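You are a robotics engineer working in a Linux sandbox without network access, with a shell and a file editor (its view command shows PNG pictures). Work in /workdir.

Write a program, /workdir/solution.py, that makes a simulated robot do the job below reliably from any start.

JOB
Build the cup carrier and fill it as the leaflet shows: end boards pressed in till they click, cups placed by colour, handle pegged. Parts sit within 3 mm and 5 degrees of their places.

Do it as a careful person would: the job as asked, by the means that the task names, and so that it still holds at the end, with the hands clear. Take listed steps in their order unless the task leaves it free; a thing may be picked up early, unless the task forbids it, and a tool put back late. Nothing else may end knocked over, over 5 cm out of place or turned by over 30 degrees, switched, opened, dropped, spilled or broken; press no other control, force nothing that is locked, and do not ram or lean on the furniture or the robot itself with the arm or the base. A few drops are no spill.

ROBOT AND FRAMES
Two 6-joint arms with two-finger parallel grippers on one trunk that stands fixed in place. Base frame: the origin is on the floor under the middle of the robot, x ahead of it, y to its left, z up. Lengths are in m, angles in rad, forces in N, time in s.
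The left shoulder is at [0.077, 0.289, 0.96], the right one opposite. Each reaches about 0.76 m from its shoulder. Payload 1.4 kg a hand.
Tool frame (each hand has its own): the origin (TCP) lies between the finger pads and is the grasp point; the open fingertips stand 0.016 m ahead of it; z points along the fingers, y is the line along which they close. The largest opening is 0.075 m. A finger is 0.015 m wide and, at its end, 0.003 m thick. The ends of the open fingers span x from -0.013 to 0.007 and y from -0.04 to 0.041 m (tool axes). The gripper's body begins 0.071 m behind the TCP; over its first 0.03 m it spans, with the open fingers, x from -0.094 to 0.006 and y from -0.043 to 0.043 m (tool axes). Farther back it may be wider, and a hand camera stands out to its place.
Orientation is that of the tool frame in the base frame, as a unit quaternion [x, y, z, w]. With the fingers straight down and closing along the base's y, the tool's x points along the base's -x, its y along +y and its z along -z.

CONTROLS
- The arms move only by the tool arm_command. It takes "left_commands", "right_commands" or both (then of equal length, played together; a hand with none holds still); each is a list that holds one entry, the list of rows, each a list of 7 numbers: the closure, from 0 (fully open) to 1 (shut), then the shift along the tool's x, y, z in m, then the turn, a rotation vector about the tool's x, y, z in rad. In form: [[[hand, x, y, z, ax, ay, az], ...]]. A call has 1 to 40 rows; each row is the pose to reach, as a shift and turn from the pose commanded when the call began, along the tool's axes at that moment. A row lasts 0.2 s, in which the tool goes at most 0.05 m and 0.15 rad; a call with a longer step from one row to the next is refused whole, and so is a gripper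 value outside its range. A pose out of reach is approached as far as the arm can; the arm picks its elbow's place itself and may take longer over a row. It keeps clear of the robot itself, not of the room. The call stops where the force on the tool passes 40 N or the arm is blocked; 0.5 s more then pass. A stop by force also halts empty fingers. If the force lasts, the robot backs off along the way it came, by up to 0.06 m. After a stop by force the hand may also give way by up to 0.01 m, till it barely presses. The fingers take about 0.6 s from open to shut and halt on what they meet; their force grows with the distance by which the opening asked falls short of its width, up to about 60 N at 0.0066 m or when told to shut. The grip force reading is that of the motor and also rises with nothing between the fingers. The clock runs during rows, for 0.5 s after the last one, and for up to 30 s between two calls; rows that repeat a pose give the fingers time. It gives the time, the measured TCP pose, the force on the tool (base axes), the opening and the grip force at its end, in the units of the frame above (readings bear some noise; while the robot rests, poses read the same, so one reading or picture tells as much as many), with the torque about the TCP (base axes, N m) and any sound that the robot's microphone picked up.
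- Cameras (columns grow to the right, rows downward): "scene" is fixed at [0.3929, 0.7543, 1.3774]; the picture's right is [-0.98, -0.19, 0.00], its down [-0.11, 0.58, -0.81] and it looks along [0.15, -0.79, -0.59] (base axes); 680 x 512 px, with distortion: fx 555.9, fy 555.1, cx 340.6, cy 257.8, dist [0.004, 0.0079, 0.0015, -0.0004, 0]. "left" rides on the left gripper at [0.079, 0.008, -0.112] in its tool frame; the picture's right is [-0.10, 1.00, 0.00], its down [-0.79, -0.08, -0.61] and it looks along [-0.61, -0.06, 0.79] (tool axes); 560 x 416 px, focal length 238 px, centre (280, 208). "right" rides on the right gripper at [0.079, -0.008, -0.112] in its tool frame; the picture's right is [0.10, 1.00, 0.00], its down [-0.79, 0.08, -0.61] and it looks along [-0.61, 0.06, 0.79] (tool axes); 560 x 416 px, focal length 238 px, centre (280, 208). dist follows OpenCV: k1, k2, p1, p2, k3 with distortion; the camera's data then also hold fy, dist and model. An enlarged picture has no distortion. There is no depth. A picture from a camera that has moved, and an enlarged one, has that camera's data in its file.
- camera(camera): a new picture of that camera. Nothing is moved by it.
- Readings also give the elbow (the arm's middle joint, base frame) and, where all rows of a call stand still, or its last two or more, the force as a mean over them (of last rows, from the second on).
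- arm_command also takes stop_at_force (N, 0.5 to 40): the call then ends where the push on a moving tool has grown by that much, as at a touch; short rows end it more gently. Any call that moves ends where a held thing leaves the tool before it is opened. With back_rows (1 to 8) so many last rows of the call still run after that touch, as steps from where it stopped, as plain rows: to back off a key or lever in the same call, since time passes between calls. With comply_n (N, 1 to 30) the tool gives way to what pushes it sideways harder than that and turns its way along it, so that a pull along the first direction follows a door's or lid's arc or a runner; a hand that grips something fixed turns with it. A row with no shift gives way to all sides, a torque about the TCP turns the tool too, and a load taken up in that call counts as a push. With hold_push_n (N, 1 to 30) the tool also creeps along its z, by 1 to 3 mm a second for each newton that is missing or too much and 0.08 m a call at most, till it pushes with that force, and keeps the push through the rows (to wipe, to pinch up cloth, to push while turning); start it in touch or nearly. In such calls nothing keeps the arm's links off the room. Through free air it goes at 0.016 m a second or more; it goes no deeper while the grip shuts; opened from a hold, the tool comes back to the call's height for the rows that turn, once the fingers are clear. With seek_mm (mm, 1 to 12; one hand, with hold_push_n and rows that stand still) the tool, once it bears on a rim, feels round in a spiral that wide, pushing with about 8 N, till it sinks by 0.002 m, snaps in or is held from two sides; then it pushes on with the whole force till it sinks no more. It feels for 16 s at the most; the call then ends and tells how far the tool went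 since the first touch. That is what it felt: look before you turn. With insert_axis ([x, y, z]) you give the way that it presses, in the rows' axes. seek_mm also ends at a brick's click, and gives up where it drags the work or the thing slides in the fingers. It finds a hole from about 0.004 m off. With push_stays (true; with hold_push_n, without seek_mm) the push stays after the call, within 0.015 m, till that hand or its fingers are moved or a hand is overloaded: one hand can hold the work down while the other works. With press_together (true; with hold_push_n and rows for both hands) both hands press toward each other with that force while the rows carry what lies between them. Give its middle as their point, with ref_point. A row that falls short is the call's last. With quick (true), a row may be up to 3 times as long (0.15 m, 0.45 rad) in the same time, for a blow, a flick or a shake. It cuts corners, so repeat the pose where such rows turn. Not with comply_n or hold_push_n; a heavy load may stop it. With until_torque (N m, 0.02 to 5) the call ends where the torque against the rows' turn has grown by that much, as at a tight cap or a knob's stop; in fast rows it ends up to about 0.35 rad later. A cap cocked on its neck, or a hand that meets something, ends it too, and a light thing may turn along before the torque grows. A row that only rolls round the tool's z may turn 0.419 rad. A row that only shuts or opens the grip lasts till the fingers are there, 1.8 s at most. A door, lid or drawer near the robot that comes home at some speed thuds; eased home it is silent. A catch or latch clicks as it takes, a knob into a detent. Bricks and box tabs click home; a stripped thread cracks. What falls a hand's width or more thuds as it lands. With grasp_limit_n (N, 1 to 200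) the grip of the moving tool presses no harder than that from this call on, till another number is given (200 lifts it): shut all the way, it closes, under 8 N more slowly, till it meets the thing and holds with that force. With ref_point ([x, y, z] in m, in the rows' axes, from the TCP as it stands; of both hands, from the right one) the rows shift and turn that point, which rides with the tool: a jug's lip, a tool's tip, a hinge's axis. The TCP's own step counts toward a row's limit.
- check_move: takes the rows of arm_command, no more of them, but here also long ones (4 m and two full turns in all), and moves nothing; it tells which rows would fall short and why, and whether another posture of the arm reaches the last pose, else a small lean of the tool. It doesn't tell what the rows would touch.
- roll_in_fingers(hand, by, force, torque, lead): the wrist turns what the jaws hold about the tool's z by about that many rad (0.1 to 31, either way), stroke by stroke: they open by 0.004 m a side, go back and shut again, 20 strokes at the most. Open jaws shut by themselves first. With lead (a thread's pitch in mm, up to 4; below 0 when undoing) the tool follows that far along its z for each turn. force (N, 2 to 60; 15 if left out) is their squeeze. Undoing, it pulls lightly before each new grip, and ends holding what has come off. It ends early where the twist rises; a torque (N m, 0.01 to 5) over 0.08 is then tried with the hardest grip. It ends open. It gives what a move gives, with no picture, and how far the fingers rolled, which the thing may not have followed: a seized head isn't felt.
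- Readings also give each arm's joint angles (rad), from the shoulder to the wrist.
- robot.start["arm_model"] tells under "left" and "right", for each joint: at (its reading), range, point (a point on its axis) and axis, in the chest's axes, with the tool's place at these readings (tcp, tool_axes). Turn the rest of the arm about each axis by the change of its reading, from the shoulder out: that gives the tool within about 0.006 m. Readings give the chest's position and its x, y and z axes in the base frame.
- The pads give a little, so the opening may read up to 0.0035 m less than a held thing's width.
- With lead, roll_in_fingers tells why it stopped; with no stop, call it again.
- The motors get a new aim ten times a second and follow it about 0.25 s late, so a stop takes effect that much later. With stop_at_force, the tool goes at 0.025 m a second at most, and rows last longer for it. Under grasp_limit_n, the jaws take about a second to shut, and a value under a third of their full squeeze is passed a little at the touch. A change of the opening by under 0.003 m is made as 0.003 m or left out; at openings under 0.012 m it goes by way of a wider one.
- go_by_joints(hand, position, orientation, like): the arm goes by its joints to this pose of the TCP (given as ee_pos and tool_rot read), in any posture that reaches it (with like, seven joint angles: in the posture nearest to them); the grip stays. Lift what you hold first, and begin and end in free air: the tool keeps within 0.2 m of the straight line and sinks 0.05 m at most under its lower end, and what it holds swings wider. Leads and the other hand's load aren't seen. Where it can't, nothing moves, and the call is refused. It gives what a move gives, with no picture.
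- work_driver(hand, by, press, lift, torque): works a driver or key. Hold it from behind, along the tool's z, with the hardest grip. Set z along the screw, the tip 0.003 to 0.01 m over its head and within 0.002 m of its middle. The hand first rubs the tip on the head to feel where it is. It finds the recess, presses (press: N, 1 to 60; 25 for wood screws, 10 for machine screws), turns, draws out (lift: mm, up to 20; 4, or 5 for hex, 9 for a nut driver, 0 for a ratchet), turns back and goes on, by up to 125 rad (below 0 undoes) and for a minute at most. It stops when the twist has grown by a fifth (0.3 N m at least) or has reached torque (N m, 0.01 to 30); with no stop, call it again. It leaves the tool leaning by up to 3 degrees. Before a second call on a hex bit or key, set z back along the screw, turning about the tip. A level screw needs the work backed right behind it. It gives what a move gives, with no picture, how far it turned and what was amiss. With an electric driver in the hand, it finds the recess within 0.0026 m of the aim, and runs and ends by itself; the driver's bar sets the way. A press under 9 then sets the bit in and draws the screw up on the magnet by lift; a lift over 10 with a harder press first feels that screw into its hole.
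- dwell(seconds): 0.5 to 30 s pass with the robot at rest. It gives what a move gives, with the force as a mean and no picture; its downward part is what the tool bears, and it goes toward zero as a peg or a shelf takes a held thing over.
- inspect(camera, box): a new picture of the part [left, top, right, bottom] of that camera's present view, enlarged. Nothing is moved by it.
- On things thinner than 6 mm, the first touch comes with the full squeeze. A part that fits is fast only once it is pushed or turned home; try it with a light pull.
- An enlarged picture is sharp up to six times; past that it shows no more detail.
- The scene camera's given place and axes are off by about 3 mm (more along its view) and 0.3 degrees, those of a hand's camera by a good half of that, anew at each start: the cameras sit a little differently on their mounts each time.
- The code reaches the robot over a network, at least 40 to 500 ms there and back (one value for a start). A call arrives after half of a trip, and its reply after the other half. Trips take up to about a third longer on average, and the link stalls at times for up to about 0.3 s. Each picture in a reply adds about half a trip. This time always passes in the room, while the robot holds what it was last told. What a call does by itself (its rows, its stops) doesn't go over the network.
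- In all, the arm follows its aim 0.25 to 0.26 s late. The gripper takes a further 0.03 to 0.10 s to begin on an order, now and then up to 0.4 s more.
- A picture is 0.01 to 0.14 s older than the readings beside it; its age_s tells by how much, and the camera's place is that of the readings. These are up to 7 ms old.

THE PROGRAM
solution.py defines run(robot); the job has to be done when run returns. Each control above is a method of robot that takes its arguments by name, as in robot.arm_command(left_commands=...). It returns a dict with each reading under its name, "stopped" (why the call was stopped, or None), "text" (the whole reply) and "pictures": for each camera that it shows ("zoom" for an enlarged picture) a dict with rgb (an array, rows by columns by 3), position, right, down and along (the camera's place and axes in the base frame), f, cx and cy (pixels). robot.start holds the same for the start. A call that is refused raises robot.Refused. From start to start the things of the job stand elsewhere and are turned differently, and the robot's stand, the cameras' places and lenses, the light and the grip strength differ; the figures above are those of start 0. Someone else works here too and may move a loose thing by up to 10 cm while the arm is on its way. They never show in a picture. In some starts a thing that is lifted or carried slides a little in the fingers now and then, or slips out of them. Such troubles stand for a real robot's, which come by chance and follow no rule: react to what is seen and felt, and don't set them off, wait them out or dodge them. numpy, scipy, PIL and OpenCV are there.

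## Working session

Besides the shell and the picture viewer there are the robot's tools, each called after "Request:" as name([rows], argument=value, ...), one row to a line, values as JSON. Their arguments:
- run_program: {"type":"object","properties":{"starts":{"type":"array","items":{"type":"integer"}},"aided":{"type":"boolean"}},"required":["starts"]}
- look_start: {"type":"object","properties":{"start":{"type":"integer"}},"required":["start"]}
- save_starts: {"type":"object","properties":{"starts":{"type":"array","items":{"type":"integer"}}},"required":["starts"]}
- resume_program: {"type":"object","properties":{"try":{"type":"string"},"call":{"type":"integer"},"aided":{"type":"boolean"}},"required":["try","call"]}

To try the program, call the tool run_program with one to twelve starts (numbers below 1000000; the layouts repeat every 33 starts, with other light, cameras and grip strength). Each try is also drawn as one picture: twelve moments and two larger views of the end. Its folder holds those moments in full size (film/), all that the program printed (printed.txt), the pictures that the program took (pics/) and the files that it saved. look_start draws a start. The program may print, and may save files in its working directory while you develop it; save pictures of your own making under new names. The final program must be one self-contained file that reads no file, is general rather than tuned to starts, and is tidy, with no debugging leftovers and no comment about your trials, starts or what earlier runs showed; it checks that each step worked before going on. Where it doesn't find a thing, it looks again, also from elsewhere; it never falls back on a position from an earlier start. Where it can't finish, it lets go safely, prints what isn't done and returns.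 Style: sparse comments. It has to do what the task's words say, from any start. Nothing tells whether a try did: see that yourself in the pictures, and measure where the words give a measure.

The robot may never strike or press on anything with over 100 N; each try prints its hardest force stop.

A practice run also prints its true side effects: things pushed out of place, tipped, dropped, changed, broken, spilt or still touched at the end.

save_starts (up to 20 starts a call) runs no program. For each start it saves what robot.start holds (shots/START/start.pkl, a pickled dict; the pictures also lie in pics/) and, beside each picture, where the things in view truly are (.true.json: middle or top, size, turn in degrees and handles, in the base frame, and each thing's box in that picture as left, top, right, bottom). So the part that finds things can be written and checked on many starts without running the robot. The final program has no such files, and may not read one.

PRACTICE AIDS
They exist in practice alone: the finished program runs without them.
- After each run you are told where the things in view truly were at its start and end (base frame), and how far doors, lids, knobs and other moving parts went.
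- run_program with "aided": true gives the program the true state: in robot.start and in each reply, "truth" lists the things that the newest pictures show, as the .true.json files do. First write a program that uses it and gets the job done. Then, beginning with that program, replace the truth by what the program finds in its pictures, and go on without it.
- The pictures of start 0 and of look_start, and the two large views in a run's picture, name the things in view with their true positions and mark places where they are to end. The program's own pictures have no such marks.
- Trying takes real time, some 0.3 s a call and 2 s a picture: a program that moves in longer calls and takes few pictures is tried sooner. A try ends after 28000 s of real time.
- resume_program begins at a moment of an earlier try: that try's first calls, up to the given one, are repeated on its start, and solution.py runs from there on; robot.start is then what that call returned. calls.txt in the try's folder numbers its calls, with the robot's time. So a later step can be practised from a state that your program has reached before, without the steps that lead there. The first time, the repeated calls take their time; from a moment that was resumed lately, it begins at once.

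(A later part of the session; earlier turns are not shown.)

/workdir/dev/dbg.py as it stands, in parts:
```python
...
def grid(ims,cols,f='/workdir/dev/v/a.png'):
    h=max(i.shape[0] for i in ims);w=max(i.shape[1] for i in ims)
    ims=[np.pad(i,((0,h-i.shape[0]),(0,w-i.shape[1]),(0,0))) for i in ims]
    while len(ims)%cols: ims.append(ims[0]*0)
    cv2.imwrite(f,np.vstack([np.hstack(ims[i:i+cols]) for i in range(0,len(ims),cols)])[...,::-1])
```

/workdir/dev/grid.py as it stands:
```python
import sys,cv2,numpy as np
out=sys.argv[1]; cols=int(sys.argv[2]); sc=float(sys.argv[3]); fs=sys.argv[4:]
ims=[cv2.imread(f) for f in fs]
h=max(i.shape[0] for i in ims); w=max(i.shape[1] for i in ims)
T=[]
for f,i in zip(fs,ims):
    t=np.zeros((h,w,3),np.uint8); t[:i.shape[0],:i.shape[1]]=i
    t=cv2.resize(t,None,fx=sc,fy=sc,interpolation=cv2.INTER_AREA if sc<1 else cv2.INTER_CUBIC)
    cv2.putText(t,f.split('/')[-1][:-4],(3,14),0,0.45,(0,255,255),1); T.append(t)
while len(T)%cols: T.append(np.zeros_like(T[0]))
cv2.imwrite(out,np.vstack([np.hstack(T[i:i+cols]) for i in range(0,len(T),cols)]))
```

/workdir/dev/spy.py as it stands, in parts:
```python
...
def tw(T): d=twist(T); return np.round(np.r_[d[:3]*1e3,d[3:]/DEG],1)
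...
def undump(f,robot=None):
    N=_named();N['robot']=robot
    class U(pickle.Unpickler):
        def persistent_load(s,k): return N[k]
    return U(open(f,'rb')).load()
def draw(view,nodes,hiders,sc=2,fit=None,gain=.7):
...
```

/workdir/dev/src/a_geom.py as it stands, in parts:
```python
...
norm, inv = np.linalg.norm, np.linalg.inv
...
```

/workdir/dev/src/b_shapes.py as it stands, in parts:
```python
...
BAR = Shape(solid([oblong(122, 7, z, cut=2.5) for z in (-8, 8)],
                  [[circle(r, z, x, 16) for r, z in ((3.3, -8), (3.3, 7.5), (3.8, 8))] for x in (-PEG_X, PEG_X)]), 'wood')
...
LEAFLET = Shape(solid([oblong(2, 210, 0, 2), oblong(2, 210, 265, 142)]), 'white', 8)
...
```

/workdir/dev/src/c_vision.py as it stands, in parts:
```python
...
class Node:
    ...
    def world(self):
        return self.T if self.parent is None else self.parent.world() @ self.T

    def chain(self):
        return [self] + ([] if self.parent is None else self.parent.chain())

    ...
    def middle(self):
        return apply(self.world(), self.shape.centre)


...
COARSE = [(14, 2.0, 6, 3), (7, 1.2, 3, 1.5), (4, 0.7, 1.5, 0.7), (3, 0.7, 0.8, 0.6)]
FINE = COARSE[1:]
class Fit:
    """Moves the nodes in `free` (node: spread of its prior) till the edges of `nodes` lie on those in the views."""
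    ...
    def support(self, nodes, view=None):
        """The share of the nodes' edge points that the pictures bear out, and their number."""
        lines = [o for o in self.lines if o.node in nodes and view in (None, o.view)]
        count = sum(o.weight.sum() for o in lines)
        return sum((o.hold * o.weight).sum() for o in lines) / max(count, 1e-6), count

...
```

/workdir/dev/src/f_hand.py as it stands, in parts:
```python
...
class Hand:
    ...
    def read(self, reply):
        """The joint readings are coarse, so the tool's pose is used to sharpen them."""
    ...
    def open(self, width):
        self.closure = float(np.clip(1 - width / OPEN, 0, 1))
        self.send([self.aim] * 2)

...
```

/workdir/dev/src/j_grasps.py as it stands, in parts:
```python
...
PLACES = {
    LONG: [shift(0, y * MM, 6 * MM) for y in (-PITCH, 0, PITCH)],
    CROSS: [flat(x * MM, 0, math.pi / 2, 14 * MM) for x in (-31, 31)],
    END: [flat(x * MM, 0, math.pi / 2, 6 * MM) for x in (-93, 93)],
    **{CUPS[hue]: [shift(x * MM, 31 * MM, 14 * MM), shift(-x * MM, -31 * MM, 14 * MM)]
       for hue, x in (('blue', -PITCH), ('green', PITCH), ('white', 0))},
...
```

```bash
cd /workdir; grep -v "look \[" runs/022_start15/log.txt | sed -n '/PLAN handle bar/,$p' | cut -c1-150 | head -90; grep "peg" runs/022_start16/log.txt | head -12 | cut -c1-150
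```

```text
611 1008s PLAN handle bar right True 5.5 [-117.7    0.    10.7    0.   138.     0. ] 0.022499998025348078 0.006360143397627184 [ 0.4485  0.0989  2.304
612 1011s travel right [0, 1, 0]
618 1021s at [ 2.3  3.2  2.  -0.6  0.4  0.5]
619 1023s shut 0.0133 [ 1.8  2.5  2.1 -0.5  0.2  0.3]
620 1026s travel right [0, 1, 0]
621 1031s watch (2.432422571664362, 1245) [ 0.1967 -0.1493 -0.1703]
621 1031s travel left [0, 1, 0]
624 1039s      seen [-239.5    1.6   -0.8   -0.8    0.1   -0.3] [ 0.4  0.7 -0.2] [-2.3  0.3 -1.7  0.4 -0.4 -0.3]
624 1039s watch (1.7816800682386345, 2295) [ 0.1959 -0.1508 -0.1717]
627 1042s      seen [-226.1    0.2   -1.2    0.4    0.6   -0.4] [-1.  -0.3 -1.5] [-2.   0.3 -2.2  0.4 -0.4 -0.4]
628 1044s      again [-225.    -1.2   -1.2   -0.2    0.3   -0. ] [ 0.6 -0.2 -0.8]
629 1046s      again [-224.1   -1.8    0.9   -0.6    0.1   -0. ] [ 0.8 -0.9 -1.1]
630 1047s      in [-214.5   -0.8    0.4   -0.3    0.1   -0. ] [ 0.8 -1.6 -0.4]
630 1047s watch (1.3051576061224348, 613) [ 0.1678 -0.1243 -0.1375]
630 1047s travel left [0, 1, 0]
635 1061s      seen [-39.5   2.3  -4.    0.3   1.1   0.3] [ 0.2 -0.2  0.7] [-2.   0.2 -2.1 -0.3  0.8 -0.6]
636 1064s      again [-38.7   1.3  -2.2   0.2   0.4   0.1] [ 0.5  1.  -0.3]
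637 1065s      again [-38.8   1.   -2.4   0.2   0.4   0.1] [ 1.8 -1.2  0. ]
638 1066s      in [-30.9   1.1  -2.7   0.5   0.4  -0.2] [-2.4 -2.9 -1. ]
639 1069s      shaken [-30.2   1.9  -2.4   0.4   0.5  -0.1] [-3.  -1.2 -0.1]
642 1071s      seen [-36.6   1.6  -4.7   0.1   1.8   0.5] [ 0.7  1.2 -2.6] [-2.5  0.3 -1.4 -0.5  2.2 -0.8]
643 1075s      again [-39.5   1.4  -3.5   0.3   0.6  -0.1] [ 1.1  1.3 -0.9]
644 1076s      again [-39.6   1.3  -3.5   0.3   0.6  -0.1] [ 0.5  1.4 -3.1]
645 1077s      in [-30.9   1.7  -2.7   0.1   0.3   0.2] [-1.1 -0.3 -0.9]
646 1080s      shaken [-29.    2.1  -2.4   0.2   0.3   0. ] [-0.7  0.5 -1.8]
647 1083s      down [-10.5   0.7  -6.4   0.8   1.3  -0.4] [-4.1 -3.9  0.8]
649 1088s      again [-6.6  1.3 -6.8  0.5  1.5 -0.2] [-0.5 -1.7 -1.9]
650 1089s      again [-6.5  0.8 -7.2  0.5  1.6 -0.3] [-3.6 -4.3  2.1]
651 1091s      again [-6.3  0.6 -6.6  0.5  1.5 -0.3] [-2.  -2.2  0.2]
652 1092s      again [-6.4  0.7 -6.7  0.5  1.5 -0.3] [-2.4 -2.9  0.6]
653 1094s      again [-6.3  0.9 -6.6  0.5  1.5 -0.3] [-2.  -4.1  0. ]
654 1095s      again [-6.2  1.  -6.5  0.5  1.5 -0.3] [-1.3 -3.3  1.2]
656 1095s      seen [-8.9  0.6 -6.   1.3  0.7  0.3] [-1.3 -3.3  1.2] [-2.4  0.3 -1.4 -0.5  1.6 -1.2]
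657 1098s      down [-7.3  1.5 -7.5  0.9  1.3 -0.2] [-4.9 -3.8  0.6]
659 1102s      again [-5.2  1.8 -6.8  0.3  1.6 -0.2] [-0.1 -0.2 -0.1]
660 1104s      again [-5.1  2.3 -7.8  0.3  1.6 -0.2] [-1.3 -1.2  0.2]
661 1105s      again [-5.1  2.3 -6.9  0.5  1.5 -0.2] [ 0.  -1.6 -1.9]
662 1107s      again [-5.4  1.5 -7.1  0.5  1.5 -0.3] [-0.3 -0.2 -1.4]
663 1108s      again [-5.4  1.6 -7.1  0.5  1.5 -0.3] [-0.5 -0.3 -3.3]
664 1110s      again [-5.4  1.7 -7.1  0.6  1.5 -0.3] [ 1.   0.4 -2.1]
666 1110s      seen [-6.   0.8 -7.4  1.8  1.3  0.4] [ 1.   0.4 -2.1] [-2.6  0.3 -1.1 -0.9  1.  -1.3]
667 1114s      down [-5.4  0.  -6.8  0.8  1.3 -0. ] [ 1.2 -1.8 -0.7]
669 1118s      again [-4.   2.2 -6.2  0.9  1.2 -0.2] [ 2.3  0.3 -1.8]
670 1120s      again [-3.8  3.2 -6.5  0.9  1.2 -0.1] [ 1.8  0.8 -2.1]
671 1122s      again [-4.2  2.1 -6.   0.8  1.1 -0.1] [ 1.   1.2 -4.6]
672 1123s      again [-3.8  3.2 -5.9  0.8  1.2  0. ] [ 2.   0.1 -4.1]
673 1124s      again [-4.2  2.5 -6.   0.7  1.2  0.1] [ 1.3  1.1 -5.6]
674 1126s      again [-3.7  3.9 -6.   0.7  1.2  0.2] [ 1.2 -1.3 -3.9]
676 1126s      seen [-5.4 -1.5 -9.8  1.3  1.8 -0.7] [ 1.2 -1.3 -3.9] [-2.9  0.2 -0.5 -0.2  1.9 -0.4]
677 1130s      down [-5.8 -2.7 -8.3  0.1  1.7 -0.7] [ 1.6 -0.3 -3.2]
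679 1135s      again [-6.1 -0.9 -7.8  0.3  1.5 -0.5] [ 1.6 -0.3 -4.9]
680 1136s      again [-5.8 -0.5 -7.3  0.3  1.5 -0.5] [ 1.5  0.  -5.1]
681 1138s      again [-5.9 -0.9 -7.1  0.3  1.5 -0.6] [ 2.   0.3 -2.9]
682 1139s      again [-6.  -1.  -7.3  0.2  1.5 -0.5] [ 0.1 -1.  -4.8]
683 1141s      again [-5.8 -0.8 -6.9  0.3  1.4 -0.5] [ 1.9 -1.9 -5. ]
684 1142s      again [-5.9 -0.9 -6.4  0.3  1.4 -0.5] [ 2.4  0.6 -5.3]
686 1142s      seen [-9.5 -1.5 -6.2  0.7  1.  -0.2] [ 2.4  0.6 -5.3] [-2.1  0.2 -2.  -0.4  1.9 -0.6]
691 1148s      seen [-12.5   0.1   2.5   0.5   1.1   0.1] [ 1.   1.  -0.1] [0. 0. 0. 0. 0. 0.]
691 1148s SITS handle bar 0.013577968197719453
694 1154s at [-2.7 -0.4  0.1 -0.2 -0.3 -0.2]
695 1156s shut 0.0129 [-2.9 -0.3  0.1 -0.2 -0.2 -0.2]
697 1156s      seen [-11.9   1.4 -14.   -0.8  10.2   0.9] [-0.4 -0.7  0.7] [-4.4  0.1  4.3 -0.6  9.8 -0.7]
698 1163s      down [-4.2  3.   1.4  0.4  1.1  0.5] [-5.1 -3.9  8. ]
700 1167s      again [-0.2  2.4  4.4  0.1 -0.1  0.3] [-5.7 -4.9  8.5]
701 1168s      again [-0.4  1.5  4.1  0.1 -0.2  0.3] [-4.3 -4.6  8.9]
702 1170s      again [ 0.3  2.   4.8 -0.1 -0.5  0.3] [-5.9 -6.1 10. ]
703 1171s      again [-0.1  1.9  4.3  0.  -0.5  0.3] [-7.9 -5.3  9.6]
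704 1172s      again [ 1.   1.9  4.2  0.1 -0.5  0.4] [-6.  -4.9  7.2]
705 1174s      again [ 1.1  1.4  3.9  0.1 -0.5  0.3] [-7.7 -5.2 10.1]
707 1174s      seen [-1.1  3.2  6.4 -0.1 -0.6  0.8] [-7.7 -5.2 10.1] [-7.1  1.   9.3 -0.7  9.7 -0.9]
708 1177s      down [ 3.9  1.2  7.4 -0.2 -1.2  0.6] [-8.4 -6.2  9.6]
709 1178s      again [ 4.1  0.8  7.6 -0.2 -1.3  0.5] [-5.5 -6.  11.3]
710 1180s      again [ 4.3  0.7  7.8 -0.2 -1.3  0.5] [-5.6 -5.2  9.8]
711 1181s      again [ 4.3  0.7  7.8 -0.2 -1.3  0.5] [-4.6 -5.6 10.4]
712 1183s      again [ 4.4  0.7  7.8 -0.2 -1.3  0.5] [-5.4 -5.6 10.1]
713 1184s      again [ 4.1  0.1  7.7 -0.2 -1.4  0.5] [-5.9 -4.7  9.8]
714 1186s      again [ 4.4  0.9  7.7 -0.2 -1.3  0.6] [-4.8 -5.1  9.4]
716 1186s      seen [-0.3  1.9  7.4 -0.3 -0.8  0.4] [-4.8 -5.1  9.4] [-7.5  1.   9.3 -0.3 10.2 -0.6]
721 1193s      seen [-0.9 -0.   0.  -0.4  0.1  0.1] [-0.3 -0.2 -0.5] [0. 0. 0. 0. 0. 0.]
721 1193s SITS handle bar 0.0009667025928320517
721 1193s checkpoint
721 1193s PLAN peg right True 6.4 [-10.    0.   24.7   0.  122.    0. ] 0.020599146812711355 0.010092137910269522 [ 0.5619  0.0578  2.4449 -0.4259  1.
722 1198s travel right [0, 1, 0]
730 1216s at [-1.5  0.2 -0.2 -0.1 -0.1  0.2]
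731 1218s shut 0.0126 [-0.4  2.8 -0.2 -0.5  0.1 -0.1]
733 1226s travel right [0, 1, 0]
735 1237s watch (1.469339907028424, 972) [ 0.0798 -0.1898 -0.1419]
735 1237s travel left [0, 1, 0]
738 1243s      seen [-11.   -6.1  49.5  -0.3  -2.3  -0.5] [-0.7 -0.6  0.7] [ 0.1  0.3  0.7 -0.1 -3.3  0. ]
741 1246s      seen [ 0.3 -5.2 29.8 -0.1 -0.9 -0.4] [-1.6 -1.4  0.1] [ 0.4  0.3  0.4 -0.1 -3.4  0. ]
32 30s peg block 0.72 [ 0.413  -0.4469  0.745 ]
32 30s peg 0.72 [ 0.5518 -0.408   0.7368]
32 30s peg 0.15 [ 0.3948 -0.4464  0.7605]
688 1187s again peg 1 0.0 [ 0.3953 -0.4464  0.7368]
690 1194s again peg 2 0.0 [ 0.3953 -0.4464  0.7368]
692 1200s again peg 3 0.24 [ 0.5225 -0.4193  0.7605]
694 1205s again peg 4 0.24 [ 0.5225 -0.4193  0.7605]
696 1212s again peg 5 0.0 [ 0.4272 -0.1251  0.7605]
698 1218s again peg 6 0.0 [ 0.3953 -0.4464  0.7368]
702 1234s again peg 7 0.0 [ 0.3953 -0.4464  0.7368]
704 1238s again peg 8 0.0 [ 0.3953 -0.4464  0.7368]
706 1248s again peg 9 0.0 [ 0.4794 -0.0193  0.7605]
```

```bash
cd /workdir/dev; R=../runs/022_start15; python grid.py v/a.png 2 0.85 $R/look0635.jpg $R/look0642.jpg $R/look0656.jpg $R/look0676.jpg $R/look0691.jpg $R/look0707.jpg; grep -E "^(635|642|656|666|676|686|691|697|707) .*look \[" $R/log.txt | cut -c1-170
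```

```text
635 1061s look [4.0, 2.0] [0.8, 0.58] 26 [ 0.9 -0.9  0.3  0.2 -0.3  0.1] [ 1.4 -0.6 -0.3  0.7  0.4 -0.6] [0.6]
642 1071s look [4.0, 2.0] [0.81, 0.66] 34 [-1.3  0.7  0.4 -0.2  0.1 -0. ] [ 1.9 -2.5  3.4 -0.3 -0.   0.4] [0.5, 0.45, 0.52, 0.37, 0.53, 0.4, 0.54]
656 1095s look [4.0, 2.2] [0.56, 0.32] 37 [ 1.8 -0.7 -0.2 -0.7 -0.1  0.8] [ 0.4  0.4 -0.5 -0.1 -0.2 -0.1] [0.56]
666 1110s look [4.0, 2.2] [0.58, 0.32] 39 [ 0.4 -1.3  0.2 -0.7  0.4  0.8] [ 0.  -0.2 -1.4  0.1  0.1 -0. ] [0.54, 0.48, 0.49, 0.33, 0.5, 0.48, 0.5]
676 1126s look [4.0, 2.2] [0.58, 0.32] 29 [ 2.  -1.1  1.2 -0.2 -0.3  0.4] [ 0.6 -0.6  1.  -0.1 -0.1 -0.2] [0.52, 0.49, 0.48, 0.35, 0.53, 0.47, 0.49]
686 1142s look [4.0, 2.2] [0.63, 0.36] 16 [ 1.5 -0.6  0.  -0.1 -0.4  0.4] [-0.5  0.6 -1.2 -0.1  0.  -0.2] [0.63]
691 1148s look [4.0, 2.1] [0.77, 0.36] 140 [ 4.3  0.8 -6.   1.2 -0.3 -1.9] [-3.5  1.8 -5.  -0.4 -0.6  0.6] [0.44]
697 1156s look [4.0, 2.1] [0.8, 0.38] 27 [-0.7 -0.8 -2.9  0.7  0.6 -0.5] [ 0.6 -0.5 -0.8 -0.3  0.   0.2] [0.43, 0.37, 0.59, 0.33, 0.51, 0.42, 0.47]
707 1174s look [4.0, 2.2] [0.8, 0.32] 48 [ 0.1  0.1 -5.5 -0.1  0.  -0.2] [ 0.2  2.1  0.  -0.1  0.1  0.3] [0.48, 0.36, 0.55, 0.32, 0.48, 0.4, 0.47]
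```

View /workdir/dev/v/a.png

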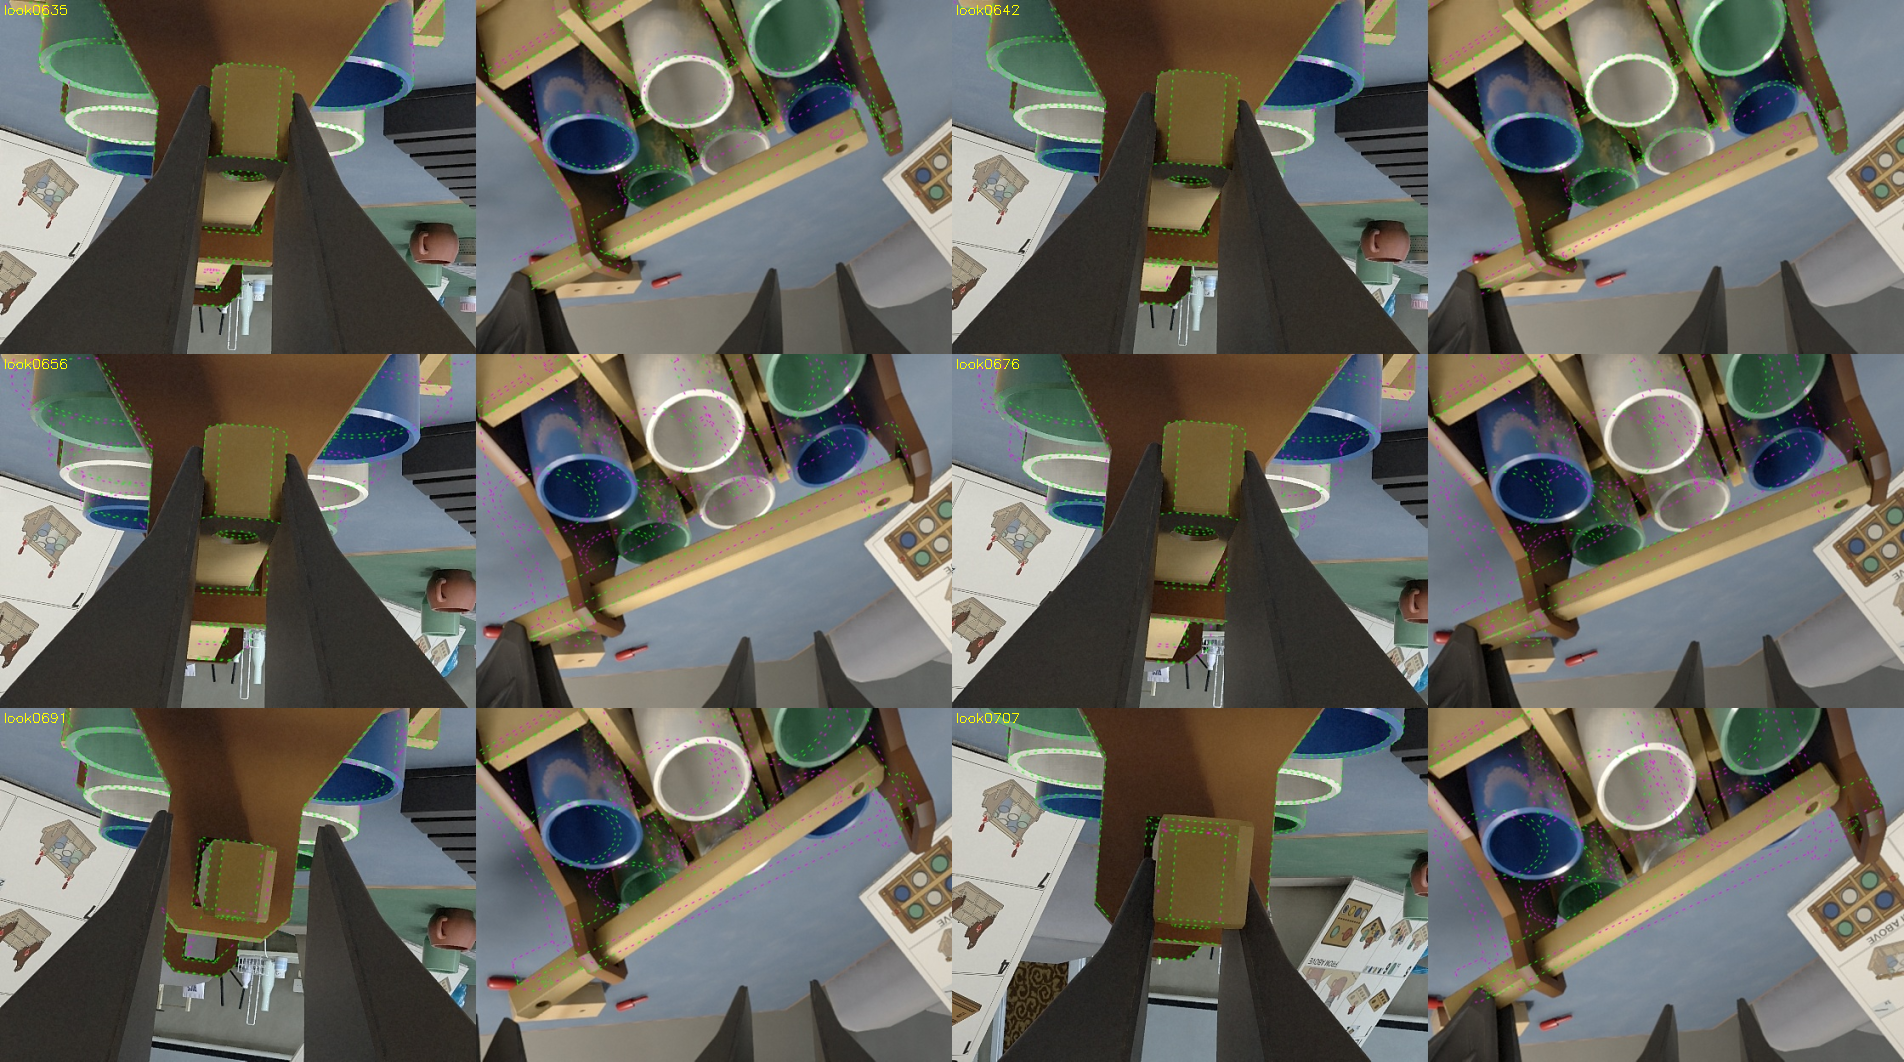

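```bash
cd /workdir/dev; cat > t46.py <<'E'
exec(open('dbg.py').read())
WIDE=[(26,3.2,11,5)]+COARSE
ims=[]
for n in (635,642,656):
  for name,st in (('fine',FINE),('coarse',COARSE),('wide',WIDE)):
    job,views,sights,stages,subject,guesses=undump(f'../runs/022_start15/look{n:04d}.pkl')
    centre=np.vstack([f for _,f in sights]).mean(0)
    nodes=[x for x in job.things if x.shape is not LEAFLET and norm(x.middle()-centre)<x.shape.radius+.12]
    free={m:m.play for x in nodes+[h.tool for h,_ in sights] for m in x.chain() if m.play is not None}
    B0=job.base.world();t=time.time()
    fit=Fit(views,nodes,job.things,free,st)
    print(n,name,[round(fit.support(nodes,v)[0],2) for v in views],[round(fit.support([subject],v)[0],2) for v in views],round(fit.cost),'bar',tw(inv(job.base.world()@PLACES[BAR][0])@subject.world()),'hand',tw(subject.parent.T),'base',tw(inv(B0)@job.base.world())[[0,1,5]],round(time.time()-t,1))
    if name=='wide': ims.append(draw(views[1],None,None,1,fit))
  print([x.name for x in nodes])
grid(ims,3)
E
OMP_NUM_THREADS=1 python t46.py
```

```text
635 fine [np.float64(0.8), np.float64(0.58)] [np.float64(0.78), np.float64(0.49)] 26 bar [-39.5   2.3  -4.    0.3   1.1   0.3] hand [-2.   0.2 -2.1 -0.3  0.8 -0.6] base [ 0.9 -0.7  0.4] 0.2
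635 coarse [np.float64(0.83), np.float64(0.8)] [np.float64(0.85), np.float64(0.85)] 16 bar [-41.5   0.8  -0.5  -0.3   0.1   0.1] hand [-1.4  0.2 -3.1  0.4 -0.5 -0.5] base [ 2.5 -0.9  0.1] 0.3
635 wide [np.float64(0.83), np.float64(0.8)] [np.float64(0.85), np.float64(0.86)] 16 bar [-41.5   0.8  -0.5  -0.3   0.1   0.1] hand [-1.4  0.2 -3.1  0.4 -0.5 -0.5] base [ 2.5 -0.9  0.1] 0.3
['base', 'long slat', 'long slat', 'long slat', 'cross slat', 'cross slat', 'end board', 'end board', 'green cup', 'green cup', 'blue cup', 'blue cup', 'white cup', 'white cup', 'handle bar']
642 fine [np.float64(0.81), np.float64(0.66)] [np.float64(0.83), np.float64(0.32)] 34 bar [-36.6   1.6  -4.7   0.1   1.8   0.5] hand [-2.5  0.3 -1.4 -0.5  2.2 -0.8] base [ 0.5 -0.1 -0.4] 0.2
642 coarse [np.float64(0.83), np.float64(0.8)] [np.float64(0.85), np.float64(0.86)] 18 bar [-39.5   0.1   1.5  -0.8  -0.7  -0.1] hand [-1.5  0.2 -3.1  0.5 -0.5 -0.7] base [ 1.2 -0.5 -0.5] 0.3
642 wide [np.float64(0.83), np.float64(0.8)] [np.float64(0.85), np.float64(0.86)] 18 bar [-39.5   0.1   1.4  -0.8  -0.7  -0.1] hand [-1.5  0.2 -3.   0.5 -0.5 -0.7] base [ 1.2 -0.5 -0.5] 0.4
['base', 'long slat', 'long slat', 'long slat', 'cross slat', 'cross slat', 'end board', 'end board', 'green cup', 'green cup', 'blue cup', 'blue cup', 'white cup', 'white cup', 'handle bar']
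656 fine [np.float64(0.56), np.float64(0.32)] [np.float64(0.85), np.float64(0.41)] 37 bar [-8.9  0.6 -6.   1.3  0.7  0.3] hand [-2.4  0.3 -1.4 -0.5  1.6 -1.2] base [ 1.4  0.1 -0.4] 0.2
656 coarse [np.float64(0.78), np.float64(0.38)] [np.float64(0.84), np.float64(0.39)] 50 bar [-28.4  -0.9  -6.6   0.5   1.5  -0.8] hand [-2.2  0.2 -1.7  0.2  1.7 -0.2] base [12.5 -0.5 -0.2] 0.3
656 wide [np.float64(0.83), np.float64(0.81)] [np.float64(0.84), np.float64(0.84)] 59 bar [-32.4  -0.6   2.1  -0.1  -2.3  -0.4] hand [-1.2  0.2 -3.4  0.5 -2.  -0.8] base [17.3 -0.9 -0.6] 0.4
['base', 'long slat', 'long slat', 'long slat', 'cross slat', 'cross slat', 'end board', 'end board', 'green cup', 'green cup', 'blue cup', 'blue cup', 'white cup', 'white cup', 'handle bar']
```

View /workdir/dev/v/a.png

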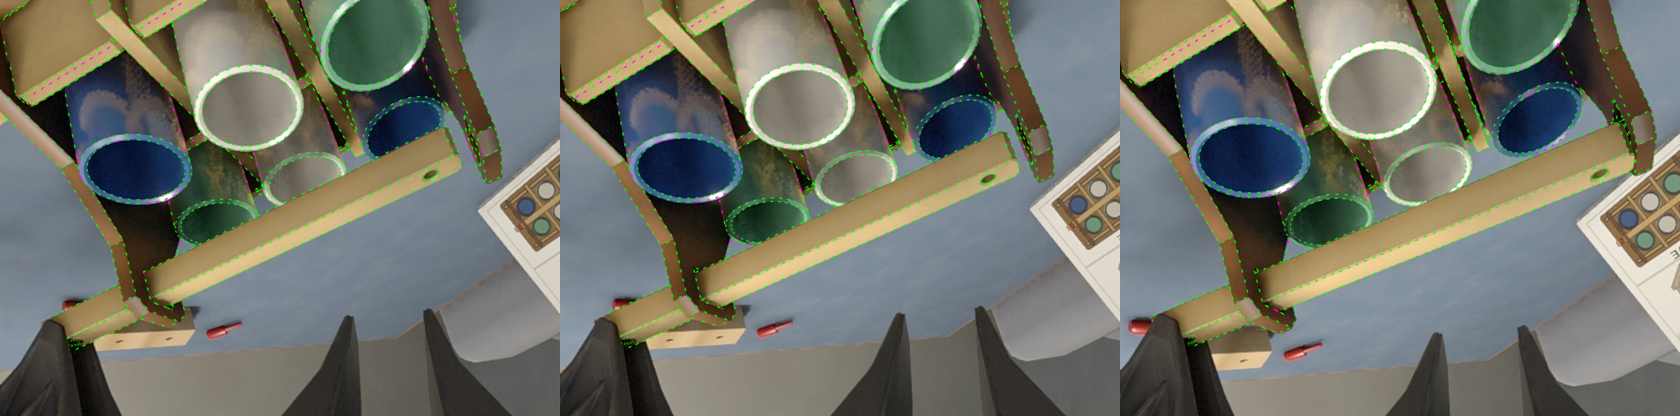

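```bash
cd /workdir; wc -l dev/src/*; ls runs | tail -20
```

```text
   98 dev/src/a_geom.py
  154 dev/src/b_shapes.py
  281 dev/src/c_vision.py
   46 dev/src/d_kin.py
   87 dev/src/e_find.py
  189 dev/src/f_hand.py
   76 dev/src/g_survey.py
   73 dev/src/h_stock.py
   63 dev/src/i_space.py
  175 dev/src/j_grasps.py
  185 dev/src/k_cell.py
  296 dev/src/l_handling.py
  309 dev/src/m_job.py
 2032 total
016_start1
016_start12
016_start14
017_start1
017_start12
017_start14
018_start1
018_start12
018_start14
019_start1
019_start12
019_start14
020_start14
021_start14
022_start0
022_start1
022_start12
022_start15
022_start16
022_start5
```

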